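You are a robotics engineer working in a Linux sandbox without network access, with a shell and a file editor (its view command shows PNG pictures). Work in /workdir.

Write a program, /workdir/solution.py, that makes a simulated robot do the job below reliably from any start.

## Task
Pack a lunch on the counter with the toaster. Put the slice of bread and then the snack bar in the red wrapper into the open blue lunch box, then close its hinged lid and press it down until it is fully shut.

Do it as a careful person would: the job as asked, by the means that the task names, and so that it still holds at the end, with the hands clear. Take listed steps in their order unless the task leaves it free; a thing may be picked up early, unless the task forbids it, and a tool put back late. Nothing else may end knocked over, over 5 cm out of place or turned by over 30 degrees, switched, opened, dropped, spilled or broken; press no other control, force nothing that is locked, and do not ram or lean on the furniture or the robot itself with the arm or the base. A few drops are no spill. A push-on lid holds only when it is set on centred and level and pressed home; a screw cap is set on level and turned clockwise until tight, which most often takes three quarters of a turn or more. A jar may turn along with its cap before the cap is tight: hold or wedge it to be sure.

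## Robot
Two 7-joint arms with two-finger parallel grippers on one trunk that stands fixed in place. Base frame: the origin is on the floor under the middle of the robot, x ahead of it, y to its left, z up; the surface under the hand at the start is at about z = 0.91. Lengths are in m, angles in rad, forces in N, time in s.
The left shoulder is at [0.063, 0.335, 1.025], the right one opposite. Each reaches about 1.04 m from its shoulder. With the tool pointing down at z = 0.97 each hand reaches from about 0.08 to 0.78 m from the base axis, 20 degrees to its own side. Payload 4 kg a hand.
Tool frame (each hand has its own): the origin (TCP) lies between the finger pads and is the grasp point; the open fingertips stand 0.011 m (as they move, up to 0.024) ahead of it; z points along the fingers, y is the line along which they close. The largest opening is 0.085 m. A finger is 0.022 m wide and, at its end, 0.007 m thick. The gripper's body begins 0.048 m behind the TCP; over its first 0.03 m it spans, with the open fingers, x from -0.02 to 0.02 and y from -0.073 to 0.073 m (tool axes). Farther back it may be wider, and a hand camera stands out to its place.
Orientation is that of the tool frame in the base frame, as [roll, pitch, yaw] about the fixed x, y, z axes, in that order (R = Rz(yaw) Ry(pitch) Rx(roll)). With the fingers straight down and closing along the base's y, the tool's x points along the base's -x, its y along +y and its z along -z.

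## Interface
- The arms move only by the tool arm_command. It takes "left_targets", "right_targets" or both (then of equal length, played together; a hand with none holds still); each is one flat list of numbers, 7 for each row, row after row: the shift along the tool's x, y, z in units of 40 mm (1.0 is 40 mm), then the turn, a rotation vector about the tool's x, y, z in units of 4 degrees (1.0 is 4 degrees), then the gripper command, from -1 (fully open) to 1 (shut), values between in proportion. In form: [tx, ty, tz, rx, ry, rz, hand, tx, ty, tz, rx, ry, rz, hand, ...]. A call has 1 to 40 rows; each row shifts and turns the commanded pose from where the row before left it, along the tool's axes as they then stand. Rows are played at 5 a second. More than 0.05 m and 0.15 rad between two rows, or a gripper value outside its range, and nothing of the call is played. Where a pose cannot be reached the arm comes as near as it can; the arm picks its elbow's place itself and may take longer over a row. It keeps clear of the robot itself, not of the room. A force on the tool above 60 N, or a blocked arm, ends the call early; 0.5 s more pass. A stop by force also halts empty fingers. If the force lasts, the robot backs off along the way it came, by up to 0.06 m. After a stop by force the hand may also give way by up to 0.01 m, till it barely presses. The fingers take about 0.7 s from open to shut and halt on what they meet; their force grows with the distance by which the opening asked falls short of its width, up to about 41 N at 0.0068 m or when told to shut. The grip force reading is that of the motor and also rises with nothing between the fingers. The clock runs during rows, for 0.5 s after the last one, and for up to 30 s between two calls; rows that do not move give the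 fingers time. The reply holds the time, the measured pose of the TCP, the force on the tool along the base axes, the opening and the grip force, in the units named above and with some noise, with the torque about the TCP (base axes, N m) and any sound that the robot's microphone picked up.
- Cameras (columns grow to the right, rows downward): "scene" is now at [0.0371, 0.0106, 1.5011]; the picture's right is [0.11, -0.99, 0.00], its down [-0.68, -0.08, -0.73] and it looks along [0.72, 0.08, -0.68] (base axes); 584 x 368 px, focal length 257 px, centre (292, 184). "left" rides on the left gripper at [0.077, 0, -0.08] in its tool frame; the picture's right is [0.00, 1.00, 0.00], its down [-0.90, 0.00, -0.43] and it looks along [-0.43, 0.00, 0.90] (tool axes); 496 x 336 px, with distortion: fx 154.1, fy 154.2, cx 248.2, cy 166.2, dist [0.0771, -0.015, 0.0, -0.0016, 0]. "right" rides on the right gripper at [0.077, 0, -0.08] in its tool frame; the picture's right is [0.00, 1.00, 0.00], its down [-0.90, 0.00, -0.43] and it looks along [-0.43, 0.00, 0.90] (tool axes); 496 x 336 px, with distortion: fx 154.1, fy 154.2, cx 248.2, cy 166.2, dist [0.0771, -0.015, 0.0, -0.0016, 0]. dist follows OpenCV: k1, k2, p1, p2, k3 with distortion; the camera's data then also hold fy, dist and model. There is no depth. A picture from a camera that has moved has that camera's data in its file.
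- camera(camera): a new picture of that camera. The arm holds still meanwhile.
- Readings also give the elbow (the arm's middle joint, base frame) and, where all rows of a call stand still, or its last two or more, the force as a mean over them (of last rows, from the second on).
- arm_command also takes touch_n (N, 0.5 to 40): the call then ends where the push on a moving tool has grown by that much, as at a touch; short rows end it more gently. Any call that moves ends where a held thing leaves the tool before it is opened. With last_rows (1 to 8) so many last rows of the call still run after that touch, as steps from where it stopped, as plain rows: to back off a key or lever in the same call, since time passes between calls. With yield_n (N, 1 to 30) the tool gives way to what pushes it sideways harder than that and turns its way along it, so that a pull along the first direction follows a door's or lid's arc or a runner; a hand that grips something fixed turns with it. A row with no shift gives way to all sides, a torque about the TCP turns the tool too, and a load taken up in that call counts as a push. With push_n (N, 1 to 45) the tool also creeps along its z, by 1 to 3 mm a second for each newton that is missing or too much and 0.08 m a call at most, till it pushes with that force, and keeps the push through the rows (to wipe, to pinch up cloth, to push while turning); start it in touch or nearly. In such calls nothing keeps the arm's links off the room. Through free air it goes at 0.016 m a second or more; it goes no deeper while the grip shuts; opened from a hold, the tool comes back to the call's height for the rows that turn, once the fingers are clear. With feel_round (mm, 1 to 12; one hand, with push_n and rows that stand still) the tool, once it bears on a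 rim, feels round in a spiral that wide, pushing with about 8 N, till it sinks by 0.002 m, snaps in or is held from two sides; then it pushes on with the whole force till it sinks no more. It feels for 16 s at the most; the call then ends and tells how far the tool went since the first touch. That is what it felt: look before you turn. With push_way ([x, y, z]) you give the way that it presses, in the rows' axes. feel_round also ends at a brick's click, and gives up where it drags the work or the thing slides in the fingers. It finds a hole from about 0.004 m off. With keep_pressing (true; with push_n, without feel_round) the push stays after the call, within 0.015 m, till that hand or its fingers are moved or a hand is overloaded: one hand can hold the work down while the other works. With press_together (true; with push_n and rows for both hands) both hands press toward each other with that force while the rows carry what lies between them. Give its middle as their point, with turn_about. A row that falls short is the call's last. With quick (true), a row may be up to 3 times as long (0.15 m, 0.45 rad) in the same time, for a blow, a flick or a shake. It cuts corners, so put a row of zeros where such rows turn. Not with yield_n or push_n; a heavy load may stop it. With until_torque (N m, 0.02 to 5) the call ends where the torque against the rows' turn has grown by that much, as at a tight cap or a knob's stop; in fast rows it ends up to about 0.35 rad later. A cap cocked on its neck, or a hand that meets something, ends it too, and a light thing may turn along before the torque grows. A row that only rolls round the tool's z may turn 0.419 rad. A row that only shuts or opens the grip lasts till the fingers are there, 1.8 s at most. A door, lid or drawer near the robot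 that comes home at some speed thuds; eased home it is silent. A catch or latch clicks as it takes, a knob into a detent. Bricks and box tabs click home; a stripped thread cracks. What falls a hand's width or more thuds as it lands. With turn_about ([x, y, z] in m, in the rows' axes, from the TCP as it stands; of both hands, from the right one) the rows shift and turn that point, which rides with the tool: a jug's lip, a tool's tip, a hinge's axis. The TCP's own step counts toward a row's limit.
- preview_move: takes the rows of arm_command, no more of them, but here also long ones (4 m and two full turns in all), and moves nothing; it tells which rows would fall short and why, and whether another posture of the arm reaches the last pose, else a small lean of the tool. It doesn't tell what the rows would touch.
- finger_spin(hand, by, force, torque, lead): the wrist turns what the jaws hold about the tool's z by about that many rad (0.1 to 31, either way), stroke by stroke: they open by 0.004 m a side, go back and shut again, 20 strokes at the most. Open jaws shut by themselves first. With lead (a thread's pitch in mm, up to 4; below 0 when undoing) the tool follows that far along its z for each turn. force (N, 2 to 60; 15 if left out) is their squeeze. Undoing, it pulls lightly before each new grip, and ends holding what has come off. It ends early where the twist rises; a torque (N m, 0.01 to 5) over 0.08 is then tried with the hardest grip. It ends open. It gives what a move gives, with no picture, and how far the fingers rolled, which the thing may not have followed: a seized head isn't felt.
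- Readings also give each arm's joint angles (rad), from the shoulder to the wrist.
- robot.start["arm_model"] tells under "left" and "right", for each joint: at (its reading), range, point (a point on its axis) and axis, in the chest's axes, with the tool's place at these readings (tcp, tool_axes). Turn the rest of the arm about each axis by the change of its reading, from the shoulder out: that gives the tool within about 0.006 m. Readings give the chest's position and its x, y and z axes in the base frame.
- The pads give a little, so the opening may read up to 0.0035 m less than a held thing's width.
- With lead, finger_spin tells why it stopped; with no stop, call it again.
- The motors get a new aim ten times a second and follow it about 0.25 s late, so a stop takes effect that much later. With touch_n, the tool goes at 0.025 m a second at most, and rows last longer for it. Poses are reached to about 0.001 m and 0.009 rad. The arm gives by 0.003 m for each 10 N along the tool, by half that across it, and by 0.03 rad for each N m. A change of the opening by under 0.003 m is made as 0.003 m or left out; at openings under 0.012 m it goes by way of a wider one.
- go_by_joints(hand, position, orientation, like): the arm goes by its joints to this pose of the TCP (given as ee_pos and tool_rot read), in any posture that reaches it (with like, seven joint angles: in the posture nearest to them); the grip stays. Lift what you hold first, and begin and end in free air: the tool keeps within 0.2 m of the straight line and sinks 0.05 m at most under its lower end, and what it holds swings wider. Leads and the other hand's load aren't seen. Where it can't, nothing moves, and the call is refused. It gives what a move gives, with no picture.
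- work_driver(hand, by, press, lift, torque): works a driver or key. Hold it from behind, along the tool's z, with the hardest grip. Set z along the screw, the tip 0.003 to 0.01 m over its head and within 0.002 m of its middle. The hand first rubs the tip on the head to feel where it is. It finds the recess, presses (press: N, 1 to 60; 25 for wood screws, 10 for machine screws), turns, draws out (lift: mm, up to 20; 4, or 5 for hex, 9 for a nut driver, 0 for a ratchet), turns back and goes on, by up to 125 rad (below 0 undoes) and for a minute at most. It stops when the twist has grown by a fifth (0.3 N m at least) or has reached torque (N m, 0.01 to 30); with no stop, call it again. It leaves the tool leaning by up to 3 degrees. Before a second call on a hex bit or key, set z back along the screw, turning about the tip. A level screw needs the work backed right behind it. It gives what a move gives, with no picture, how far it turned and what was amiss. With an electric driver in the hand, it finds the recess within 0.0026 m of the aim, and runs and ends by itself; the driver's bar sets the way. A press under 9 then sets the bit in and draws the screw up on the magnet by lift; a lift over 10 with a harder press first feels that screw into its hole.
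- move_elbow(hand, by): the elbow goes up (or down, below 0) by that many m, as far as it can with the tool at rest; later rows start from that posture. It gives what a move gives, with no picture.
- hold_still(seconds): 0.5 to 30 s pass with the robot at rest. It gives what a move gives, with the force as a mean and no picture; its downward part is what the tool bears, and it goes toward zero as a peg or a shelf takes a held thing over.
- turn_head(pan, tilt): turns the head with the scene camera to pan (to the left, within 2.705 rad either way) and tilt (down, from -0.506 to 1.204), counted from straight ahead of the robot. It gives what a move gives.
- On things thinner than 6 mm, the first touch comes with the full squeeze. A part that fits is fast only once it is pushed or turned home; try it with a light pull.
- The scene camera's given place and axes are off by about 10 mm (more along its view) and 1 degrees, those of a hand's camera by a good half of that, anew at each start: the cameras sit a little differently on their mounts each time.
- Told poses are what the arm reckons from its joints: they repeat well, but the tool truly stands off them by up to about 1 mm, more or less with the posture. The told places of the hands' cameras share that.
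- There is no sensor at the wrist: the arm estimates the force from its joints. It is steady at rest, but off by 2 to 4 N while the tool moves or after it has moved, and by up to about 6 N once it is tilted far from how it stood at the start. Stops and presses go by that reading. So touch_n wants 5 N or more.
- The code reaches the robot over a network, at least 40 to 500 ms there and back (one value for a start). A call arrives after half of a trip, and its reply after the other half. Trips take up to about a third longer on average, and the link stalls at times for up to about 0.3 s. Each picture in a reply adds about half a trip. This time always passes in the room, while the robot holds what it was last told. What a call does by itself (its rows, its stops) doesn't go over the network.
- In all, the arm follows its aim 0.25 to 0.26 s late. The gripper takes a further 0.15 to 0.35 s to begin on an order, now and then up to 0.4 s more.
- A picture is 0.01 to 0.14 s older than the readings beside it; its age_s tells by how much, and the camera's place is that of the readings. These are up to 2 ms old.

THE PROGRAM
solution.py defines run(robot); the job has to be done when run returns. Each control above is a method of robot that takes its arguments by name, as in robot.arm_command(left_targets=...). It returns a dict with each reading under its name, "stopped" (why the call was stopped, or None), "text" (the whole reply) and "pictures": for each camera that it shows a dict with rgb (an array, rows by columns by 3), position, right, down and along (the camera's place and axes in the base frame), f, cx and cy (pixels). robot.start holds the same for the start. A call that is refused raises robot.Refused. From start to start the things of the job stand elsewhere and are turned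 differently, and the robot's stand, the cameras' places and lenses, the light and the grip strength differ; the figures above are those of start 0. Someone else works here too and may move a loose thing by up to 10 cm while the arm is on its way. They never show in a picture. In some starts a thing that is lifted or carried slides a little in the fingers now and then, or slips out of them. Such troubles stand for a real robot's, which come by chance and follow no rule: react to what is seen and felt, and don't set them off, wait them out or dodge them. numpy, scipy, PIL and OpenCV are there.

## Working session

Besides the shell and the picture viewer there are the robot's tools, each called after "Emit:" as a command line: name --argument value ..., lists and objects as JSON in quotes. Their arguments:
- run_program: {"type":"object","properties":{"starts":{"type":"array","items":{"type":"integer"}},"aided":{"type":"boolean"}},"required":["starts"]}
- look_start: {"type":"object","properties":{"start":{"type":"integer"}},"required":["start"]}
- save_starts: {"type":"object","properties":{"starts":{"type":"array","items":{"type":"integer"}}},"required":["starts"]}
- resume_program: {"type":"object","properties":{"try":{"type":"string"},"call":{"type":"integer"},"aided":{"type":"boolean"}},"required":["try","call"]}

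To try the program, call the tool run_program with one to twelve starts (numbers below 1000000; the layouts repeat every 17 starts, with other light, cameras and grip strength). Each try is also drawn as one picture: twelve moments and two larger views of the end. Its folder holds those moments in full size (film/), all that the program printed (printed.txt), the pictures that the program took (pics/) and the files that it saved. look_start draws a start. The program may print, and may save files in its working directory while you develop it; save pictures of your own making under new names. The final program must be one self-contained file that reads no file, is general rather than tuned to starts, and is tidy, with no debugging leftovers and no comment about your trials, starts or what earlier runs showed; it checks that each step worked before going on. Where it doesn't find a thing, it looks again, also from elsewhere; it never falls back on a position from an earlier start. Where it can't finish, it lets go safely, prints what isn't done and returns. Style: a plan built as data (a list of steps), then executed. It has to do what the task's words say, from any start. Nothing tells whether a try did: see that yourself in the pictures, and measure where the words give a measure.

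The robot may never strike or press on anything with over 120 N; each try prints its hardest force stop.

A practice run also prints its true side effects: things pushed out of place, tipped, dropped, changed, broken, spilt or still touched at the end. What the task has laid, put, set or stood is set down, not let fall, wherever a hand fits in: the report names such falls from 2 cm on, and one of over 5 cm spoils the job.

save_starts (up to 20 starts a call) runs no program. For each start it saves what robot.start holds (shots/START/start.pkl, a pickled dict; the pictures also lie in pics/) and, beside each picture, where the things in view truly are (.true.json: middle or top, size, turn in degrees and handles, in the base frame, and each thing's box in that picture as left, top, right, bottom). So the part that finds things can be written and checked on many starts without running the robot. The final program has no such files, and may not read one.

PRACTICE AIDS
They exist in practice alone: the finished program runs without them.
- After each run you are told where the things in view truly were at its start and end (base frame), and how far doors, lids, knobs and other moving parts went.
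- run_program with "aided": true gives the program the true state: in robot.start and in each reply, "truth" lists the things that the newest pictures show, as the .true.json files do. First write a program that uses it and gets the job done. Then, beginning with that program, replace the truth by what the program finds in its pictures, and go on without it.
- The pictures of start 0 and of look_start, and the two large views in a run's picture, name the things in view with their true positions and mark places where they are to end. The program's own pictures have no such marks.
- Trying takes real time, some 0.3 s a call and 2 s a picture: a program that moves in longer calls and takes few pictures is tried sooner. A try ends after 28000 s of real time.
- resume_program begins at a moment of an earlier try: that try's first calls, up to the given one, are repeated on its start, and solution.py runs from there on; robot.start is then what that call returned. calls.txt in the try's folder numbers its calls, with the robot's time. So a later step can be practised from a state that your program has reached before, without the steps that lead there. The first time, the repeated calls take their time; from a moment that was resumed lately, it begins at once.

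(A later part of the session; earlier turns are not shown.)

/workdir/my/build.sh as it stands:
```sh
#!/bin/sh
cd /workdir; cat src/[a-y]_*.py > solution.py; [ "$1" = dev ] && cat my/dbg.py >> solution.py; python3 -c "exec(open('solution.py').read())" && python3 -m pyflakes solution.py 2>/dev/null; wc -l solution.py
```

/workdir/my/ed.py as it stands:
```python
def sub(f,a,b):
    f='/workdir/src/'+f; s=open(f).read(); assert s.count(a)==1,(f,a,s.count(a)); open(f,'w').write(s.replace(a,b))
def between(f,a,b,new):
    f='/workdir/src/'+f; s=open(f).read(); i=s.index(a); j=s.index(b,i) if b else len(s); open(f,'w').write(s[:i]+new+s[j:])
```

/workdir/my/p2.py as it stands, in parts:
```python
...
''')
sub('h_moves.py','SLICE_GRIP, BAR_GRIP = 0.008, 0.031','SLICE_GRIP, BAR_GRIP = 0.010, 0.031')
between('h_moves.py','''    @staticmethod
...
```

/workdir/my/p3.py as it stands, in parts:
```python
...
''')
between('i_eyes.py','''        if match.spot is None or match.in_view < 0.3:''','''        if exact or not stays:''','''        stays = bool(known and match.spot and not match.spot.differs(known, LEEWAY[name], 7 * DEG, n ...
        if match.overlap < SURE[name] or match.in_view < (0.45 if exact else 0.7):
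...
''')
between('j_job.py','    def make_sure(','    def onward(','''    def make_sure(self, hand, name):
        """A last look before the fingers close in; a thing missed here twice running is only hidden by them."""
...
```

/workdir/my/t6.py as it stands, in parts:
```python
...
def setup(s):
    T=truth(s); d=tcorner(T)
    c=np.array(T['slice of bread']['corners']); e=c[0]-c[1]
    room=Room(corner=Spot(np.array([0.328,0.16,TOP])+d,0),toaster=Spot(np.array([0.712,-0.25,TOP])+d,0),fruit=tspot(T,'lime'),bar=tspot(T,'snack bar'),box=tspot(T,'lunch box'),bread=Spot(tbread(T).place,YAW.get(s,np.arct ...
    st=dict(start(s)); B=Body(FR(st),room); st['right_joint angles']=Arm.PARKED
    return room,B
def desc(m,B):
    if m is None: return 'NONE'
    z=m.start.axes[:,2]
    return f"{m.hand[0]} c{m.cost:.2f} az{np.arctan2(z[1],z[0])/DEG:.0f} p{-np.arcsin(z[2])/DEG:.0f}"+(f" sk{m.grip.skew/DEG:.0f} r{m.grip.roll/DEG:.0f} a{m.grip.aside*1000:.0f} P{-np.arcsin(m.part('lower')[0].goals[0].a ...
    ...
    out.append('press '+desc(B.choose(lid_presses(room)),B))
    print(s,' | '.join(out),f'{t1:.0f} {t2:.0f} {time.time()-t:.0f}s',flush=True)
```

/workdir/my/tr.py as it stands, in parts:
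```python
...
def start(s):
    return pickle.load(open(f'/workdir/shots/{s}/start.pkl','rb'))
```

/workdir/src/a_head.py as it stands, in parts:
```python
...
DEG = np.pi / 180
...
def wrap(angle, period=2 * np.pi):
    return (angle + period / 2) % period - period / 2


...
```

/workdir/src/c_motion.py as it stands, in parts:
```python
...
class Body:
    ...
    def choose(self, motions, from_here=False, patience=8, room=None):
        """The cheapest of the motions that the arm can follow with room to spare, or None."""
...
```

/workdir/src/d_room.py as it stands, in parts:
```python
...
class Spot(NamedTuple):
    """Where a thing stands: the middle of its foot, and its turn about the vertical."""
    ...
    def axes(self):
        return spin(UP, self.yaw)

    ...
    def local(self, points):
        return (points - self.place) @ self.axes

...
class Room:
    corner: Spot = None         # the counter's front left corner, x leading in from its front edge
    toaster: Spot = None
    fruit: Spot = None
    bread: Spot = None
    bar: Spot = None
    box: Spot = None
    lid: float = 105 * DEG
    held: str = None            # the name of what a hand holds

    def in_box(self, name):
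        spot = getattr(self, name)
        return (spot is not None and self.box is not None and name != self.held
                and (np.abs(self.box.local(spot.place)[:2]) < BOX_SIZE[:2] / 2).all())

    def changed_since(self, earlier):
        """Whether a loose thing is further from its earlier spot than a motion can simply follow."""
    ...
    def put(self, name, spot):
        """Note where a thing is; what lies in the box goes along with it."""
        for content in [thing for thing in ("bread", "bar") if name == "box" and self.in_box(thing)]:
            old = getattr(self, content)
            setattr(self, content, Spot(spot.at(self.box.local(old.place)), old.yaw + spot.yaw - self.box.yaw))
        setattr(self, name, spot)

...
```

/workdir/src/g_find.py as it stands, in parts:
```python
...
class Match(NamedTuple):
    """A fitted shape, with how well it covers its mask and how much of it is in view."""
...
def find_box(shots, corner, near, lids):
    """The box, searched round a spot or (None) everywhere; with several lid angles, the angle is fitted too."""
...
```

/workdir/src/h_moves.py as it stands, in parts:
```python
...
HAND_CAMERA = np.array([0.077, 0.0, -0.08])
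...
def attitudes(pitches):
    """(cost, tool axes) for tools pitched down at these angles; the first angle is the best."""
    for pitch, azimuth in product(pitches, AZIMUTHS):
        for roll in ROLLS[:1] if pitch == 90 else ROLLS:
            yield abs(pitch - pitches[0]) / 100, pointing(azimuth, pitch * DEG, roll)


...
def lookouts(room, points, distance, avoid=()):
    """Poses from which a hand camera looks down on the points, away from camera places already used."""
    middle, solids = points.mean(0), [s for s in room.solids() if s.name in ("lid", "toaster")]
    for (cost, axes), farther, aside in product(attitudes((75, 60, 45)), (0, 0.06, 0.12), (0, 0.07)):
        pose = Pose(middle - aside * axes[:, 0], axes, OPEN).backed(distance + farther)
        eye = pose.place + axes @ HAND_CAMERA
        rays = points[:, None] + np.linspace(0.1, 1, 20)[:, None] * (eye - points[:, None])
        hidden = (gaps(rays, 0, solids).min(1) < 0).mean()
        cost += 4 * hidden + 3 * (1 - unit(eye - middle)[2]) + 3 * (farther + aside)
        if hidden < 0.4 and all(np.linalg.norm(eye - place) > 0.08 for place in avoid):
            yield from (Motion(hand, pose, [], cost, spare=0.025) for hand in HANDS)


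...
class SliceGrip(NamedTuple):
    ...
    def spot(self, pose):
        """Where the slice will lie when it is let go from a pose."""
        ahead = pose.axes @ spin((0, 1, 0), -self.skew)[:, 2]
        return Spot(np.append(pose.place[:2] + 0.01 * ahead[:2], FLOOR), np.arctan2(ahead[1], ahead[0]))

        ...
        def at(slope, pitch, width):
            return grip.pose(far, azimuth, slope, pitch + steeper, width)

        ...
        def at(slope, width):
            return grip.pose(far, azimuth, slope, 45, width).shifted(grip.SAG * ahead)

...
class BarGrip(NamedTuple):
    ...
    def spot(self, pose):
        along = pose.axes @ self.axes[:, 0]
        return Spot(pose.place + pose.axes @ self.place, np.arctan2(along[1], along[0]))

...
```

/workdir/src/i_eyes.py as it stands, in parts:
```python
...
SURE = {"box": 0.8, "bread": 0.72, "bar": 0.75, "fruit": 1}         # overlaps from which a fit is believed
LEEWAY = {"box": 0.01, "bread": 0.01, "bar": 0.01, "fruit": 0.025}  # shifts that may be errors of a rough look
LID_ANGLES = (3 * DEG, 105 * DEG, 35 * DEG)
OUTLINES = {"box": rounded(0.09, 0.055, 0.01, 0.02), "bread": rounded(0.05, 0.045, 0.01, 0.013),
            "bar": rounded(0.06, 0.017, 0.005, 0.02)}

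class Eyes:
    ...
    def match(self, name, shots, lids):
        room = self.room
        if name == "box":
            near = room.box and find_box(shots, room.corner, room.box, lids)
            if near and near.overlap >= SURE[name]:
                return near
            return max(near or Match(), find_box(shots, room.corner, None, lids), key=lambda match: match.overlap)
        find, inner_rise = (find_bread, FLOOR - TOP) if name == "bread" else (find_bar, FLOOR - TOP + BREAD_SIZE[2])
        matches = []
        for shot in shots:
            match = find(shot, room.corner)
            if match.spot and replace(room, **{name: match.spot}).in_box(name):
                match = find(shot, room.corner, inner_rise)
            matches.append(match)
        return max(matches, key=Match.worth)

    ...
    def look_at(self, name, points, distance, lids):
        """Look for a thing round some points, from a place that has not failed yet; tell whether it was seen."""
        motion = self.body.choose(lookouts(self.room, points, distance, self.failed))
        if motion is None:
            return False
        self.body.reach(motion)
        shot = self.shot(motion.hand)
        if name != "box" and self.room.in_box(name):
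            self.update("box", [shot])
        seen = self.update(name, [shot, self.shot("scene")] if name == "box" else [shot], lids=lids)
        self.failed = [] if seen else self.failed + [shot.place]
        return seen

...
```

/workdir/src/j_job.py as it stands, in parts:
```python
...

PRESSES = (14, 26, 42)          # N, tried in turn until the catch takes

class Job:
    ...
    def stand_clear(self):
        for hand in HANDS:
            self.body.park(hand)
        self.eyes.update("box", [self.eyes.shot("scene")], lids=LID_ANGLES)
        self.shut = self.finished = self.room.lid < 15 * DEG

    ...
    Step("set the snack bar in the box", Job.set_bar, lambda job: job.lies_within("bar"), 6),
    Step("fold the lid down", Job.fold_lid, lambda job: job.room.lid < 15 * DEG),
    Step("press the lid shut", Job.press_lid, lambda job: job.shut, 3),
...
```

Emit:
run_program --starts '[119,120,121,123,124,125]' --aided true

```text
start 119: the program ran to its end; ended at 354 s after 185 calls; force stops 0; side effects: none; picture: runs/031_start119/film.png
truly, at the start (base frame, m): slice of bread middle [0.422, 0.044, 0.917]; lunch box middle [0.712, 0.015, 0.931], turned 180.0 degrees; snack bar middle [0.352, -0.134, 0.921], turned 90.0 degrees; lunch box lid middle [0.711, -0.097, 1.02], turned to 105.0 degrees (shut 0.0, open 105.0); lime middle [0.45, -0.305, 0.933], turned -90.0 degrees; range oven dial middle [0.332, 0.25, 0.857], turned to 0.0 degrees (shut 0.0, open 260.0); toaster cancel button middle [0.575, -0.22, 0.948], slid to -0.0 (shut 0.0, open 0.002); toaster browning dial middle [0.571, -0.28, 0.948], turned to 100.0 degrees (shut 0.0, open 250.0); range front right knob middle [0.332, 0.354, 0.857], turned to 180.0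 degrees (shut 180.0, open 0.0); toaster lever middle [0.681, -0.25, 1.036], slid to -0.0 (shut 0.0, open 0.076)
truly, at the end (base frame, m): lunch box middle [0.716, 0.014, 0.931], turned -180.0 degrees; lunch box lid middle [0.716, 0.016, 0.98], turned to 2.6 degrees (shut 0.0, open 105.0); sponge middle [0.41, 0.83, 0.926]; range front left knob middle [0.332, 0.665, 0.857], turned to 180.0 degrees (shut 180.0, open 0.0); saucepan lid middle [0.5, 0.671, 1.035], turned -90.0 degrees; range back left knob middle [0.332, 0.561, 0.857], turned to 180.0 degrees (shut 180.0, open 0.0); saucepan middle [0.5, 0.587, 0.969], turned -90.0 degrees; range back right knob middle [0.332, 0.457, 0.857], turned to 180.0 degrees (shut 180.0, open 0.0)
truly, parts that move: lunch box lid turns from 0 (shut) to 105 (open) degrees: 105 at the start, 2.1 to 105 on the way, 2.6 at the end; range oven dial turns from 0 (shut) to 260 (open) degrees: 0 at the start, 0 to 0 on the way, 0 at the end; toaster cancel button slides from 0 (shut) to 2 (open) mm: -0 at the start, -0 to -0 on the way, -0 at the end; toaster browning dial turns from 0 (shut) to 250 (open) degrees: 100 at the start, 100 to 100 on the way, 100 at the end; range front right knob turns from 180 (shut) to 0 (open) degrees: 180 at the start, 180 to 180 on the way, 180 at the end; toaster lever slides from 0 (shut) to 76 (open) mm: -0 at the start, -0 to -0 on the way, -0 at the end; range back right knob turns from 180 (shut) to 0 (open) degrees: 180 at the start, 180 to 180 on the way, 180 at the end; range back left knob turns from 180 (shut) to 0 (open) degrees: 180 at the start, 180 to 180 on the way, 180 at the end
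Setback at 'fold the lid down': the box is not where it was expected
Setback at 'find the lunch box': the box is not where it was expected
Setback at 'find the lunch box': the box is not where it was expected
Not done: press the lid shut; take the hands away

start 120: the program ran to its end; ended at 410 s after 174 calls; force stops 0; side effects: none; picture: runs/031_start120/film.png
truly, at the start (base frame, m): slice of bread middle [0.401, 0.04, 0.917]; lunch box middle [0.668, -0.002, 0.931], turned 155.0 degrees; snack bar middle [0.431, -0.105, 0.921], turned -21.0 degrees; lunch box lid middle [0.62, -0.103, 1.02], turned to 105.0 degrees (shut 0.0, open 105.0); lime middle [0.478, -0.27, 0.933], turned -90.0 degrees; toaster cancel button middle [0.575, -0.22, 0.948], slid to -0.0 (shut 0.0, open 0.002); range oven dial middle [0.332, 0.25, 0.857], turned to 0.0 degrees (shut 0.0, open 260.0); toaster browning dial middle [0.571, -0.28, 0.948], turned to 100.0 degrees (shut 0.0, open 250.0); toaster lever middle [0.681, -0.25, 1.036], slid to -0.0 (shut 0.0, open 0.076); range front right knob middle [0.332, 0.354, 0.857], turned to 180.0 degrees (shut 180.0, open 0.0); toaster middle [0.712, -0.25, 1.005], turned -90.0 degrees
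truly, at the end (base frame, m): lunch box middle [0.665, 0.0, 0.931], turned 155.0 degrees; lunch box lid middle [0.667, 0.002, 0.977], turned to -0.0 degrees (shut 0.0, open 105.0); range front left knob middle [0.332, 0.665, 0.857], turned to 180.0 degrees (shut 180.0, open 0.0); saucepan lid middle [0.5, 0.671, 1.035], turned -90.0 degrees; range back left knob middle [0.332, 0.561, 0.857], turned to 180.0 degrees (shut 180.0, open 0.0); saucepan middle [0.5, 0.587, 0.969], turned -90.0 degrees; range back right knob middle [0.332, 0.457, 0.857], turned to 180.0 degrees (shut 180.0, open 0.0)
truly, parts that move: lunch box lid turns from 0 (shut) to 105 (open) degrees: 105 at the start, -0 to 105 on the way, -0 at the end; toaster cancel button slides from 0 (shut) to 2 (open) mm: -0 at the start, -0 to -0 on the way, -0 at the end; range oven dial turns from 0 (shut) to 260 (open) degrees: 0 at the start, 0 to 0 on the way, 0 at the end; toaster browning dial turns from 0 (shut) to 250 (open) degrees: 100 at the start, 100 to 100 on the way, 100 at the end; toaster lever slides from 0 (shut) to 76 (open) mm: -0 at the start, -0 to -0 on the way, -0 at the end; range front right knob turns from 180 (shut) to 0 (open) degrees: 180 at the start, 180 to 180 on the way, 180 at the end; range back right knob turns from 180 (shut) to 0 (open) degrees: 180 at the start, 180 to 180 on the way, 180 at the end; range back left knob turns from 180 (shut) to 0 (open) degrees: 180 at the start, 180 to 180 on the way, 180 at the end
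Setback at 'take the snack bar': the bar is no longer seen where it was
Done: the bread and the snack bar are in the lunch box, and its lid is shut.

start 121: the program ran to its end; ended at 570 s after 254 calls; force stops 0; side effects: none; picture: runs/031_start121/film.png
truly, at the start (base frame, m): slice of bread middle [0.419, 0.149, 0.917]; lunch box middle [0.672, 0.028, 0.931], turned 41.0 degrees; snack bar middle [0.376, -0.009, 0.921], turned -72.0 degrees; lunch box lid middle [0.598, 0.112, 1.02], turned to 105.0 degrees (shut 0.0, open 105.0); lime middle [0.45, -0.174, 0.933], turned -90.0 degrees; toaster browning dial middle [0.571, -0.23, 0.948], turned to 100.0 degrees (shut 0.0, open 250.0); toaster lever middle [0.681, -0.2, 1.036], slid to -0.0 (shut 0.0, open 0.076); range oven dial middle [0.332, 0.3, 0.857], turned to 0.0 degrees (shut 0.0, open 260.0); toaster middle [0.712, -0.2, 1.005], turned -90.0 degrees; range front right knob middle [0.332, 0.404, 0.857], turned to 180.0 degrees (shut 180.0, open 0.0)
truly, at the end (base frame, m): slice of bread middle [0.696, 0.064, 0.92]; lunch box middle [0.67, 0.039, 0.931], turned 42.0 degrees; snack bar middle [0.689, 0.045, 0.936], turned 42.0 degrees; lunch box lid middle [0.672, 0.037, 0.977], turned to -0.0 degrees (shut 0.0, open 105.0); saucepan lid middle [0.5, 0.721, 1.035], turned -90.0 degrees; range back left knob middle [0.332, 0.611, 0.857], turned to 180.0 degrees (shut 180.0, open 0.0); saucepan middle [0.5, 0.637, 0.969], turned -90.0 degrees; range back right knob middle [0.332, 0.507, 0.857], turned to 180.0 degrees (shut 180.0, open 0.0)
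truly, parts that move: lunch box lid turns from 0 (shut) to 105 (open) degrees: 105 at the start, -0 to 105 on the way, -0 at the end; toaster browning dial turns from 0 (shut) to 250 (open) degrees: 100 at the start, 100 to 100 on the way, 100 at the end; toaster lever slides from 0 (shut) to 76 (open) mm: -0 at the start, -0 to -0 on the way, -0 at the end; range oven dial turns from 0 (shut) to 260 (open) degrees: 0 at the start, 0 to 0 on the way, 0 at the end; range front right knob turns from 180 (shut) to 0 (open) degrees: 180 at the start, 180 to 180 on the way, 180 at the end; range back right knob turns from 180 (shut) to 0 (open) degrees: 180 at the start, 180 to 180 on the way, 180 at the end; range back left knob turns from 180 (shut) to 0 (open) degrees: 180 at the start, 180 to 180 on the way, 180 at the end; range front left knob turns from 180 (shut) to 0 (open) degrees: 180 at the start, 180 to 180 on the way, 180 at the end
Setback at 'set the snack bar in the box': the bar slipped out of the fingers
Setback at 'take the snack bar': the bar slipped out of the fingers
Done: the bread and the snack bar are in the lunch box, and its lid is shut.

start 123: the program ran to its end; ended at 318 s after 167 calls; force stops 0; side effects: none; picture: runs/031_start123/film.png
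truly, at the start (base frame, m): slice of bread middle [0.433, 0.163, 0.917]; lunch box middle [0.662, 0.027, 0.931], turned -64.0 degrees; snack bar middle [0.372, -0.015, 0.921], turned 123.0 degrees; lunch box lid middle [0.762, 0.076, 1.02], turned to 105.0 degrees (shut 0.0, open 105.0); lime middle [0.45, -0.27, 0.933], turned -90.0 degrees; toaster browning dial middle [0.571, -0.23, 0.948], turned to 100.0 degrees (shut 0.0, open 250.0); toaster lever middle [0.681, -0.2, 1.036], slid to -0.0 (shut 0.0, open 0.076); range oven dial middle [0.332, 0.3, 0.857], turned to 0.0 degrees (shut 0.0, open 260.0); toaster middle [0.712, -0.2, 1.005], turned -90.0 degrees
truly, at the end (base frame, m): lunch box middle [0.654, 0.028, 0.931], turned -64.0 degrees; lunch box lid middle [0.652, 0.027, 0.977], turned to -0.0 degrees (shut 0.0, open 105.0); range front left knob middle [0.332, 0.715, 0.857], turned to 180.0 degrees (shut 180.0, open 0.0); saucepan lid middle [0.5, 0.721, 1.035], turned -90.0 degrees; range back left knob middle [0.332, 0.611, 0.857], turned to 180.0 degrees (shut 180.0, open 0.0); sponge middle [0.41, 0.88, 0.926]; saucepan middle [0.5, 0.637, 0.969], turned -90.0 degrees; range back right knob middle [0.332, 0.507, 0.857], turned to 180.0 degrees (shut 180.0, open 0.0)
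truly, parts that move: lunch box lid turns from 0 (shut) to 105 (open) degrees: 105 at the start, -0 to 105 on the way, -0 at the end; toaster browning dial turns from 0 (shut) to 250 (open) degrees: 100 at the start, 100 to 100 on the way, 100 at the end; toaster lever slides from 0 (shut) to 76 (open) mm: -0 at the start, -0 to -0 on the way, -0 at the end; range oven dial turns from 0 (shut) to 260 (open) degrees: 0 at the start, 0 to 0 on the way, 0 at the end; range front right knob turns from 180 (shut) to 0 (open) degrees: 180 at the start, 180 to 180 on the way, 180 at the end; range back right knob turns from 180 (shut) to 0 (open) degrees: 180 at the start, 180 to 180 on the way, 180 at the end; range back left knob turns from 180 (shut) to 0 (open) degrees: 180 at the start, 180 to 180 on the way, 180 at the end; range front left knob turns from 180 (shut) to 0 (open) degrees: 180 at the start, 180 to 180 on the way, 180 at the end
Setback at 'take the snack bar': the bar is no longer seen where it was
Done: the bread and the snack bar are in the lunch box, and its lid is shut.

start 124: the program ran to its end; ended at 352 s after 175 calls; force stops 0; side effects: none; picture: runs/031_start124/film.png
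truly, at the start (base frame, m): slice of bread middle [0.519, 0.112, 0.917]; lunch box middle [0.76, 0.056, 0.931], turned 88.0 degrees; snack bar middle [0.549, -0.02, 0.921], turned -11.0 degrees; lunch box lid middle [0.648, 0.059, 1.02], turned to 105.0 degrees (shut 0.0, open 105.0); range oven dial middle [0.382, 0.3, 0.857], turned to 0.0 degrees (shut 0.0, open 260.0); lime middle [0.58, -0.22, 0.933], turned -90.0 degrees; toaster browning dial middle [0.621, -0.23, 0.948], turned to 100.0 degrees (shut 0.0, open 250.0); range front right knob middle [0.382, 0.404, 0.857], turned to 180.0 degrees (shut 180.0, open 0.0); toaster lever middle [0.731, -0.2, 1.036], slid to -0.0 (shut 0.0, open 0.076)
truly, at the end (base frame, m): lunch box middle [0.75, 0.057, 0.931], turned 88.0 degrees; lunch box lid middle [0.752, 0.057, 0.977], turned to -0.0 degrees (shut 0.0, open 105.0); range back left knob middle [0.382, 0.611, 0.857], turned to 180.0 degrees (shut 180.0, open 0.0); saucepan lid middle [0.55, 0.721, 1.035], turned -90.0 degrees; saucepan middle [0.55, 0.637, 0.969], turned -90.0 degrees; range back right knob middle [0.382, 0.507, 0.857], turned to 180.0 degrees (shut 180.0, open 0.0)
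truly, parts that move: lunch box lid turns from 0 (shut) to 105 (open) degrees: 105 at the start, -0 to 105 on the way, -0 at the end; range oven dial turns from 0 (shut) to 260 (open) degrees: 0 at the start, 0 to 0 on the way, 0 at the end; toaster browning dial turns from 0 (shut) to 250 (open) degrees: 100 at the start, 100 to 100 on the way, 100 at the end; range front right knob turns from 180 (shut) to 0 (open) degrees: 180 at the start, 180 to 180 on the way, 180 at the end; toaster lever slides from 0 (shut) to 76 (open) mm: -0 at the start, -0 to -0 on the way, -0 at the end; range back right knob turns from 180 (shut) to 0 (open) degrees: 180 at the start, 180 to 180 on the way, 180 at the end; range back left knob turns from 180 (shut) to 0 (open) degrees: 180 at the start, 180 to 180 on the way, 180 at the end; range front left knob turns from 180 (shut) to 0 (open) degrees: 180 at the start, 180 to 180 on the way, 180 at the end
Done: the bread and the snack bar are in the lunch box, and its lid is shut.

start 125: the program ran to its end; ended at 317 s after 165 calls; force stops 0; side effects: none; picture: runs/031_start125/film.png
truly, at the start (base frame, m): slice of bread middle [0.435, 0.107, 0.917]; lunch box middle [0.65, 0.059, 0.931], turned 176.0 degrees; snack bar middle [0.384, -0.089, 0.921], turned -93.0 degrees; lunch box lid middle [0.643, -0.053, 1.02], turned to 105.0 degrees (shut 0.0, open 105.0); lime middle [0.45, -0.265, 0.933], turned -90.0 degrees; toaster cancel button middle [0.575, -0.17, 0.948], slid to -0.0 (shut 0.0, open 0.002); toaster browning dial middle [0.571, -0.23, 0.948], turned to 100.0 degrees (shut 0.0, open 250.0); range oven dial middle [0.332, 0.3, 0.857], turned to 0.0 degrees (shut 0.0, open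 260.0); toaster lever middle [0.681, -0.2, 1.036], slid to -0.0 (shut 0.0, open 0.076); range front right knob middle [0.332, 0.404, 0.857], turned to 180.0 degrees (shut 180.0, open 0.0); toaster middle [0.712, -0.2, 1.005], turned -90.0 degrees
truly, at the end (base frame, m): slice of bread middle [0.682, 0.056, 0.92]; lunch box middle [0.651, 0.059, 0.931], turned 176.0 degrees; snack bar middle [0.672, 0.063, 0.937], turned -5.0 degrees; lunch box lid middle [0.651, 0.062, 0.977], turned to -0.0 degrees (shut 0.0, open 105.0); range front left knob middle [0.332, 0.715, 0.857], turned to 180.0 degrees (shut 180.0, open 0.0); saucepan lid middle [0.5, 0.721, 1.035], turned -90.0 degrees; range back left knob middle [0.332, 0.611, 0.857], turned to 180.0 degrees (shut 180.0, open 0.0); sponge middle [0.41, 0.88, 0.926]; saucepan middle [0.5, 0.637, 0.969], turned -90.0 degrees; range back right knob middle [0.332, 0.507, 0.857], turned to 180.0 degrees (shut 180.0, open 0.0)
truly, parts that move: lunch box lid turns from 0 (shut) to 105 (open) degrees: 105 at the start, -0 to 105 on the way, -0 at the end; toaster cancel button slides from 0 (shut) to 2 (open) mm: -0 at the start, -0 to -0 on the way, -0 at the end; toaster browning dial turns from 0 (shut) to 250 (open) degrees: 100 at the start, 100 to 100 on the way, 100 at the end; range oven dial turns from 0 (shut) to 260 (open) degrees: 0 at the start, 0 to 0 on the way, 0 at the end; toaster lever slides from 0 (shut) to 76 (open) mm: -0 at the start, -0 to -0 on the way, -0 at the end; range front right knob turns from 180 (shut) to 0 (open) degrees: 180 at the start, 180 to 180 on the way, 180 at the end; range back right knob turns from 180 (shut) to 0 (open) degrees: 180 at the start, 180 to 180 on the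 way, 180 at the end; range back left knob turns from 180 (shut) to 0 (open) degrees: 180 at the start, 180 to 180 on the way, 180 at the end
Done: the bread and the snack bar are in the lunch box, and its lid is shut.
```

```bash
cd /workdir/my; sed -n '/fold the lid/,$p' ../runs/031_start119/trace.txt | cut -c1-220; echo; sed -n '/take the snack/,/fold the/p' ../runs/031_start121/trace.txt | cut -c1-200; for s in 120 123; do echo; sed -n '/take the snack/,/back_off/p' ../runs/031_start$s/trace.txt | head -9| cut -c1-200; done
```

```text
#123 t228 fold the lid down
  plan push the lid over: l c1.8 az-0 p25 [ 0.559 -0.132  1.084]  1s
    see box [128, 129] o0.89 v0.44 err(0,6,1d) 
  SETBACK the box is not where it was expected
   truth box[0.712,0.015,0.932]180.0/0 bread[0.742,0.013,0.92]/0.927 bar[0.732,0.022,0.937]179.0/1 lid 2.6
#136 t250 find the lunch box
    see box [141] o0.97 v1.00 err(4,-2,-0d) lid-5 
  SETBACK the box is not where it was expected
   truth box[0.712,0.015,0.932]180.0/0 bread[0.742,0.013,0.92]/0.927 bar[0.732,0.022,0.937]179.0/1 lid 2.6
#141 t260 find the lunch box
    see box [142] o0.97 v1.00 err(4,-1,-0d) lid-4 
  SETBACK the box is not where it was expected
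   truth box[0.712,0.015,0.932]180.0/0 bread[0.742,0.013,0.92]/0.927 bar[0.732,0.022,0.937]179.0/1 lid 2.6
#142 t260 find the lunch box
    see box [143] o0.97 v1.00 err(4,1,1d) lid-4 
    see box [148, 149] o0.97 v1.00 err(2,-2,-0d) lid-2 
   truth box[0.712,0.015,0.932]180.0/0 bread[0.742,0.013,0.92]/0.927 bar[0.732,0.022,0.937]179.0/1 lid 2.6
#149 t272 press the lid shut
  plan press the lid: l c1.8 az0 p55 [ 0.654 -0.036  1.08 ]  0s
    see box [155, 156] o0.84 v0.75 err(1,1,-1d) 
  #158 {'push_n': 14} [ 0.7001 -0.0353  1.0105] [-3.5  0.5 13.8]
  #159 {'push_n': 26} [ 0.7    -0.0354  1.0102] [-3.9  0.7 25.6]
  #160 t299 arm_command stop=stopped in row 15 (left hand): the arm was blocked; the commanded pose is now the measured one []
  #160 {'push_n': 42} [ 0.6999 -0.0357  1.0106] [-2.7 -1.3  0.9]
  #161 t300 arm_command stop=stopped in row 1 (left hand): the held thing left the tool; the commanded pose is now the measured one []
  #162 back_off l [ 0.7   -0.036  1.011] [-0.    0.    0.07]
   truth box[0.714,0.015,0.931]180.0/0 bread[0.744,0.013,0.92]/0.927 bar[0.734,0.022,0.937]179.0/1 lid 2.6
#162 t302 press the lid shut
  plan press the lid: l c1.2 az0 p55 [ 0.654 -0.036  1.08 ]  0s
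    see box [164, 165] o0.86 v0.75 err(0,1,-1d) 
  #167 {'push_n': 14} [ 0.6995 -0.0352  1.0109] [-1.5  1.4 13.4]
  #168 {'push_n': 26} [ 0.6994 -0.0353  1.0106] [-2.6  2.3 25.9]
  #169 t318 arm_command stop=stopped in row 15 (left hand): the arm was blocked; the commanded pose is now the measured one []
  #169 {'push_n': 42} [ 0.7    -0.0358  1.0109] [-2.1  0.2  0.4]
  #170 t319 arm_command stop=stopped in row 1 (left hand): the held thing left the tool; the commanded pose is now the measured one []
  #171 back_off l [ 0.7   -0.036  1.011] [-0.023 -0.     0.066]
   truth box[0.715,0.015,0.931]-180.0/0 bread[0.745,0.013,0.92]/0.927 bar[0.735,0.022,0.937]179.0/1 lid 2.6
#171 t321 press the lid shut
  plan press the lid: l c1.2 az0 p55 [ 0.654 -0.036  1.08 ]  0s
    see box [173, 174] o0.87 v0.75 err(1,2,-0d) 
  #176 {'push_n': 14} [ 0.7002 -0.0348  1.0107] [-1.2  3.3 14. ]
  #177 {'push_n': 26} [ 0.7002 -0.0349  1.0104] [-2.6  4.6 26.1]
  #178 {'push_n': 42} [ 0.6999 -0.0347  1.0102] [-2.2  3.6 42.3]
  #179 t338 arm_command stop=stopped in row 7 (left hand): the held thing left the tool; the commanded pose is now the measured one []
  #180 back_off l [ 0.7   -0.035  1.01 ] [-0.    0.    0.07]
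   truth box[0.716,0.014,0.931]-180.0/0 bread[0.746,0.012,0.92]/0.927 bar[0.736,0.021,0.937]180.0/1 lid 2.6

#108 t260 take the snack bar
  plan take the bar: r c2.8 az-72 p60 [0.369 0.018 1.014]  6s
    see box [117, 118] o0.90 v0.50 err(0,2,1d) 
    see bar [117] o0.96 v1.00 err(2,0,1d) 
    see bar [120] o0.96 v1.00 err(1,0,-0d) 
  #121 {'touch_n': 10} [ 0.3756 -0.0012  0.9394] [2.6 0.9 2.4]
    width 0.0336 16.7 g0.0336/17.3 g0.0336/16.7 g0.0336/16.8
      lift #126 bar off [ 0. -0.  0.] 1 g0.0336/16.9 g0.0336/16.6 g0.0336/17.2
   truth box[0.672,0.028,0.932]41.0/0 bread[0.698,0.053,0.921]/0.927 bar[0.378,-0.009,0.955]-72.0/1 lid 105.0
#129 t306 set the snack bar in the box
    see box [130, 131] o0.99 v0.31 err(2,1,1d) 
  #132 t309 arm_command stop=stopped in row 6 (right hand): the held thing left the tool; the commanded pose is now the measured one [] g0.0308/0.1 g0.0308/0.1 g0.0308/0.0
  SETBACK the bar slipped out of the fingers
   truth box[0.672,0.028,0.932]41.0/0 bread[0.698,0.053,0.921]/0.927 bar[0.412,-0.028,0.921]-64.0/0 lid 105.0
  #137 back_off r [ 0.444 -0.019  1.038] [-0.071  0.     0.   ]
#137 t317 find the snack bar
    see bar [145] o0.92 v1.00 err(-0,2,-2d) 
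    see bar [150] o0.96 v1.00 err(1,1,0d) 
   truth box[0.672,0.028,0.932]41.0/0 bread[0.698,0.053,0.921]/0.927 bar[0.412,-0.028,0.921]-64.0/0 lid 105.0
#150 t346 take the snack bar
  plan take the bar: r c3.0 az-64 p60 [ 0.401 -0.002  1.014]  17s
    see box [157, 158] o0.75 v0.50 err(0,2,-0d) 
    see bar [157] o0.96 v1.00 err(2,1,-0d) 
    see bar [160] o0.95 v1.00 err(1,1,-0d) 
  #161 {'touch_n': 10} [ 0.4104 -0.0191  0.9398] [1.2 0.5 2.4]
    width 0.0336 17.6 g0.0336/17.2 g0.0336/17.0 g0.0336/17.4
  #166 t392 arm_command stop=stopped in row 5 (right hand): the held thing left the tool; the commanded pose is now the measured one [] g0.0308/0.1 g0.0308/0.0 g0.0308/0.1
  SETBACK the bar slipped out of the fingers
   truth box[0.672,0.028,0.932]41.0/0 bread[0.698,0.053,0.921]/0.927 bar[0.407,-0.029,0.921]-66.0/0 lid 105.0
#170 t398 find the snack bar
    see bar [178] o0.89 v1.00 err(0,1,-1d) 
    see bar [182] o0.96 v1.00 err(1,1,0d) 
   truth box[0.672,0.028,0.932]41.0/0 bread[0.698,0.053,0.921]/0.927 bar[0.407,-0.029,0.921]-66.0/0 lid 105.0
#182 t425 take the snack bar
  plan take the bar: r c2.6 az-66 p60 [ 0.397 -0.003  1.014]  6s
    see box [191, 192] o0.77 v0.50 err(0,2,-0d) 
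    see bar [191] o0.96 v1.00 err(1,2,0d) 
    see bar [194] o0.96 v1.00 err(1,1,0d) 
  #195 {'touch_n': 10} [ 0.405  -0.0203  0.939 ] [1.5 0.2 3.2]
    width 0.0336 16.7 g0.0336/17.0 g0.0336/16.6 g0.0336/16.4
      lift #200 bar off [1. 0. 2.] 1 g0.0336/16.8 g0.0336/16.9 g0.0336/16.7
   truth box[0.672,0.028,0.932]41.0/0 bread[0.698,0.053,0.921]/0.927 bar[0.408,-0.029,0.954]-66.0/1 lid 105.0
#203 t470 set the snack bar in the box
    see box [204, 205] o0.97 v0.44 err(1,2,1d) 
      carry #206 bar off [-1.  0. -2.] 5
    see box [207, 208] o0.93 v0.75 err(-1,1,0d) 
      lower #209 bar off [-1.  1. -2.] 6
    see box [210, 211] o0.89 v0.75 err(-1,0,-0d) 
  #212 {'touch_n': 6} [0.6869 0.0319 0.9579] [4.  0.4 1.8]
    see box [219] o0.96 v1.00 err(1,2,1d) 
    see bar [219] o0.90 v1.00 err(-1,3,1d) 
   truth box[0.672,0.028,0.932]41.0/0 bread[0.698,0.053,0.92]/0.927 bar[0.691,0.033,0.936]42.0/2 lid 105.0
#219 t500 fold the lid down

#89 t218 take the snack bar
  plan take the bar: r c1.9 az-21 p60 [ 0.406 -0.096  1.014]  4s
    see box [96, 97] o0.77 v0.50 err(3,-1,0d) 
    see bar [96] o0.93 v1.00 err(-1,0,-0d) 
    see bar [99] o0.90 v0.75 err(-2,0,3d) 
  SETBACK the bar is no longer seen where it was
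   truth box[0.668,-0.002,0.932]155.0/0 bread[0.693,-0.015,0.921]/0.927 bar[0.488,-0.083,0.921]-20.0/0 lid 105.0
  #100 back_off r [ 0.423 -0.101  0.965] [ 0.    -0.001  0.07 ]
#100 t247 take the snack bar

#81 t177 take the snack bar
  plan take the bar: l c1.7 az-56 p75 [ 0.364 -0.003  1.018]  1s
    see box [84, 85] o0.95 v0.22 err(2,0,1d) 
    see bar [84] o0.97 v1.00 err(1,-1,0d) 
    see bar [87] o0.95 v1.00 err(0,-1,-0d) 
  SETBACK the bar is no longer seen where it was
   truth box[0.662,0.027,0.932]-64.0/0 bread[0.676,0.002,0.921]/0.927 bar[0.407,-0.055,0.921]124.0/0 lid 105.0
  #88 back_off l [ 0.37  -0.012  0.965] [0.028 0.006 0.064]
#88 t186 take the snack bar
```

```bash
cd /workdir/my; cat > p4.py <<'E'
from ed import *
sub('h_moves.py','product(attitudes((75, 60, 45)), (0, 0.06, 0.12), (0, 0.07))','product(attitudes((75, 60, 45, 30)), (0, -0.05, 0.06, 0.12), (0, 0.07))')
sub('h_moves.py','3 * (farther + aside)','3 * (abs(farther) + aside)')
between('i_eyes.py','''            near = room.box and find_box''','''        find, inner_rise''','''            match = find_box(shots, room.corner, room.box, lids) if room.box else Match()
            if match.overlap < SURE[name]:
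                match = max(match, find_box(shots, room.corner, None, lids), key=lambda found: found.overlap)
            if match.spot and match.lid < FOLDED:       # folded, it looks the same from both sides
                yaw = room.box_yaw + wrap(match.spot.yaw - room.box_yaw, np.pi)
                match = match._replace(spot=Spot(match.spot.place, yaw))
            return match
''')
sub('i_eyes.py','''LID_ANGLES = (3 * DEG, 105 * DEG, 35 * DEG)
''','''LID_ANGLES = (3 * DEG, 105 * DEG, 35 * DEG)
FOLDED = 15 * DEG               # below this angle the lid lies on the box
''')
sub('d_room.py','''    lid: float = 105 * DEG
''','''    box_yaw: float = 0.0        # kept even while the box's place is not known
    lid: float = 105 * DEG
''')
between('d_room.py','''        for content in [thing''','''        setattr(self, name, spot)''','''        if name == "box":
            self.box_yaw = spot.yaw
            for content in filter(self.in_box, ("bread", "bar")):
                old = getattr(self, content)
                setattr(self, content, Spot(spot.at(self.box.local(old.place)), old.yaw + spot.yaw - self.box.yaw))
''')
sub('j_job.py','self.room.lid < 15 * DEG','self.room.lid < FOLDED')
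sub('j_job.py','job.room.lid < 15 * DEG','job.room.lid < FOLDED')
sub('j_job.py','PRESSES = (14, 26, 42) ','PRESSES = (14, 26, 44) ')
E
python3 p4.py; ./build.sh dev; cat > q10.py <<'E'
from t6 import *
rng=np.random.default_rng(int(sys.argv[1]))
for s in range(int(sys.argv[1])%2,17,2):
    room,B=setup(s); out=[]; t=time.time(); b0=room.box
    for k in range(2):
        room.box=Spot(b0.place+k*np.array([0.03,rng.uniform(-.03,.03),0]),b0.yaw)
        for lid,name,d in ((105,'bread',0.14),(3,'box',0.2)):
            room.lid=lid*DEG; used=[]
            for i in range(2):
                m=B.choose(lookouts(room,room.box.at(OUTLINES[name]),d,used)); out.append(desc(m,B)+(f' d{np.linalg.norm(m.start.place-room.box.place):.2f}' if m else ''))
                if m: used.append(m.start.place+m.start.axes@HAND_CAMERA)
    print(s,' | '.join(o.replace(' az',' ') for o in out),f'{time.time()-t:.0f}s',flush=True)
E
export OMP_NUM_THREADS=1; python3 q10.py 0 > o1.txt & python3 q10.py 1 > o2.txt; wait; cat o1.txt o2.txt
```

```text
1889 solution.py
0 l c0.56 -90 p60 d0.15 | l c0.72 -60 p75 d0.10 | l c3.30 -60 p30 d0.21 | l c3.60 -60 p30 d0.27 | l c0.55 -60 p60 d0.15 | l c0.86 -30 p75 d0.10 | l c3.31 -60 p30 d0.21 | l c3.63 -60 p30 d0.27 3s
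2 r c1.04 60 p75 d0.10 | l c0.97 -60 p60 d0.27 | l c3.34 0 p45 d0.21 | l c3.61 -60 p30 d0.16 | l c1.12 -60 p60 d0.27 | l c1.31 0 p60 d0.27 | l c3.34 0 p45 d0.21 | l c3.59 -60 p30 d0.16 4s
4 l c0.68 -30 p60 d0.15 | l c0.85 -30 p75 d0.10 | l c3.13 0 p30 d0.21 | l c3.14 30 p30 d0.27 | l c0.76 -30 p60 d0.15 | l c0.84 -30 p75 d0.10 | l c3.11 30 p30 d0.27 | l c3.14 0 p30 d0.21 3s
6 l c0.59 -90 p75 d0.10 | l c0.46 -90 p60 d0.15 | l c3.63 -90 p30 d0.21 | l c3.58 -60 p30 d0.27 | l c0.47 -90 p60 d0.15 | l c0.55 -90 p75 d0.10 | l c3.58 -60 p30 d0.27 | l c3.78 30 p45 d0.33 3s
8 l c1.05 -90 p75 d0.21 | l c1.18 60 p75 d0.10 | l c3.38 0 p45 d0.27 | r c3.85 -30 p30 d0.16 | l c0.53 -60 p75 d0.15 | l c0.89 -60 p75 d0.27 | l c3.39 0 p45 d0.27 | r c3.92 -30 p30 d0.16 3s
10 l c0.43 -90 p60 d0.15 | l c0.50 -90 p75 d0.10 | l c3.48 30 p30 d0.16 | l c3.56 -30 p45 d0.33 | l c0.46 -90 p60 d0.15 | l c0.62 -90 p75 d0.10 | l c3.57 0 p30 d0.16 | l c3.57 -30 p45 d0.33 3s
12 l c0.45 -90 p60 d0.15 | l c0.60 -90 p75 d0.10 | l c3.38 30 p45 d0.21 | l c3.60 -90 p30 d0.21 | l c0.48 -90 p60 d0.15 | l c0.64 -90 p75 d0.10 | l c3.44 -90 p30 d0.21 | l c3.77 -60 p30 d0.33 3s
14 l c0.53 -60 p60 d0.15 | l c0.66 -60 p75 d0.10 | l c3.53 -30 p45 d0.33 | l c3.65 -30 p45 d0.21 | l c0.55 -60 p60 d0.15 | l c0.86 -30 p75 d0.10 | l c3.42 -60 p30 d0.21 | l c3.50 -30 p45 d0.33 3s
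16 l c0.52 -60 p75 d0.15 | l c1.42 0 p75 d0.12 | l c3.70 -30 p45 d0.33 | l c3.92 0 p30 d0.21 | l c1.05 30 p60 d0.10 | l c1.33 30 p45 d0.15 | l c3.69 -30 p45 d0.33 | l c3.91 0 p30 d0.21 3s
1 l c0.48 -90 p60 d0.15 | l c0.64 -90 p75 d0.10 | l c3.53 -90 p30 d0.21 | l c3.87 30 p30 d0.27 | l c0.49 -90 p60 d0.15 | l c0.71 -60 p75 d0.10 | l c3.78 30 p30 d0.27 | l c3.94 -60 p45 d0.21 3s
3 l c0.57 -120 p75 d0.10 | l c0.75 -120 p60 d0.15 | l c3.64 30 p45 d0.21 | l c3.73 -60 p45 d0.21 | l c0.51 -120 p75 d0.10 | l c0.74 -90 p75 d0.21 | l c3.63 30 p45 d0.21 | l c3.70 -60 p45 d0.21 3s
5 l c1.00 -60 p60 d0.27 | l c1.20 -60 p60 d0.22 | l c3.94 -60 p30 d0.21 | l c4.03 -60 p30 d0.33 | l c1.03 -60 p60 d0.27 | l c1.34 -30 p60 d0.28 | l c3.86 -60 p30 d0.21 | l c4.01 -60 p30 d0.33 4s
7 l c0.56 -60 p75 d0.10 | l c0.53 -60 p60 d0.15 | l c3.45 -30 p45 d0.33 | l c3.60 -30 p45 d0.21 | l c0.58 -60 p75 d0.10 | l c0.56 -60 p60 d0.15 | l c3.45 -30 p45 d0.33 | l c3.62 -30 p45 d0.21 3s
9 l c0.40 -90 p75 d0.15 | l c0.80 -90 p75 d0.15 | r c4.02 0 p30 d0.27 | r c4.13 60 p45 d0.33 | l c0.50 -90 p75 d0.10 | l c0.49 -90 p60 d0.15 | l c3.41 -60 p30 d0.21 | r c4.02 0 p30 d0.27 3s
11 l c0.46 -90 p60 d0.15 | l c0.54 -90 p75 d0.10 | l c3.32 -60 p30 d0.21 | l c3.75 -60 p30 d0.21 | l c0.53 -90 p60 d0.15 | l c0.66 -60 p75 d0.10 | l c3.32 -60 p30 d0.21 | l c3.71 -60 p30 d0.21 3s
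13 l c0.46 -90 p60 d0.15 | l c0.66 -90 p75 d0.10 | l c3.64 0 p45 d0.27 | l c3.79 -90 p30 d0.28 | l c0.47 -90 p60 d0.15 | l c0.66 -90 p75 d0.10 | l c3.63 0 p45 d0.27 | l c3.83 -90 p45 d0.21 3s
15 l c0.93 0 p75 d0.10 | l c0.84 0 p60 d0.15 | l c3.52 30 p30 d0.27 | l c3.94 -60 p45 d0.33 | l c0.92 0 p75 d0.10 | l c0.78 0 p60 d0.15 | l c3.46 30 p30 d0.27 | l c3.92 -60 p45 d0.33 3s
```

```bash
cd /workdir/my; cat > p5.py <<'E'
from ed import *
sub('i_eyes.py','lookouts(self.room, points, distance, self.failed)','lookouts(replace(self.room, **{name: None}), points, distance, self.failed)')
E
python3 p5.py; ./build.sh dev; sed -i 's/lookouts(room,/lookouts(replace(room,**{name:None}),/' q10.py; OMP_NUM_THREADS=1 python3 q10.py 0 | cut -d'|' -f3,4,7,8
```

```text
1889 solution.py
 l c0.58 -60 p60 d0.22 | l c1.40 0 p60 d0.28 | l c0.60 -60 p60 d0.22 | l c1.28 -60 p60 d0.22 3s
 l c0.85 0 p60 d0.22 | l c0.62 -90 p60 d0.22 | l c0.93 -60 p60 d0.17 | l c0.96 -60 p60 d0.28 4s
 l c0.85 0 p60 d0.22 | l c0.56 -90 p60 d0.22 | l c0.84 -90 p60 d0.22 | l c1.07 0 p60 d0.17 3s
 l c0.75 -30 p60 d0.22 | l c0.73 -90 p75 d0.18 | l c0.89 0 p60 d0.22 | l c0.67 -90 p60 d0.17 3s
 l c0.82 -90 p75 d0.22 | l c0.97 -90 p75 d0.22 | l c0.44 -60 p75 d0.22 | l c0.43 -60 p75 d0.22 3s
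 l c1.00 0 p60 d0.22 | l c0.55 -90 p60 d0.22 | l c0.58 -90 p60 d0.22 | l c1.37 0 p60 d0.17 3s
 l c0.76 -30 p60 d0.22 | l c0.71 -90 p75 d0.18 | l c0.65 -90 p60 d0.22 | l c0.93 0 p60 d0.22 3s
 l c0.59 -60 p60 d0.22 | l c1.46 30 p60 d0.17 | l c0.65 -60 p60 d0.22 | l c0.99 -60 p60 d0.22 3s
 l c0.57 -60 p60 d0.22 | l c0.66 -60 p75 d0.17 | l c0.68 -30 p60 d0.22 | l c1.64 -90 p75 d0.18 3s
```

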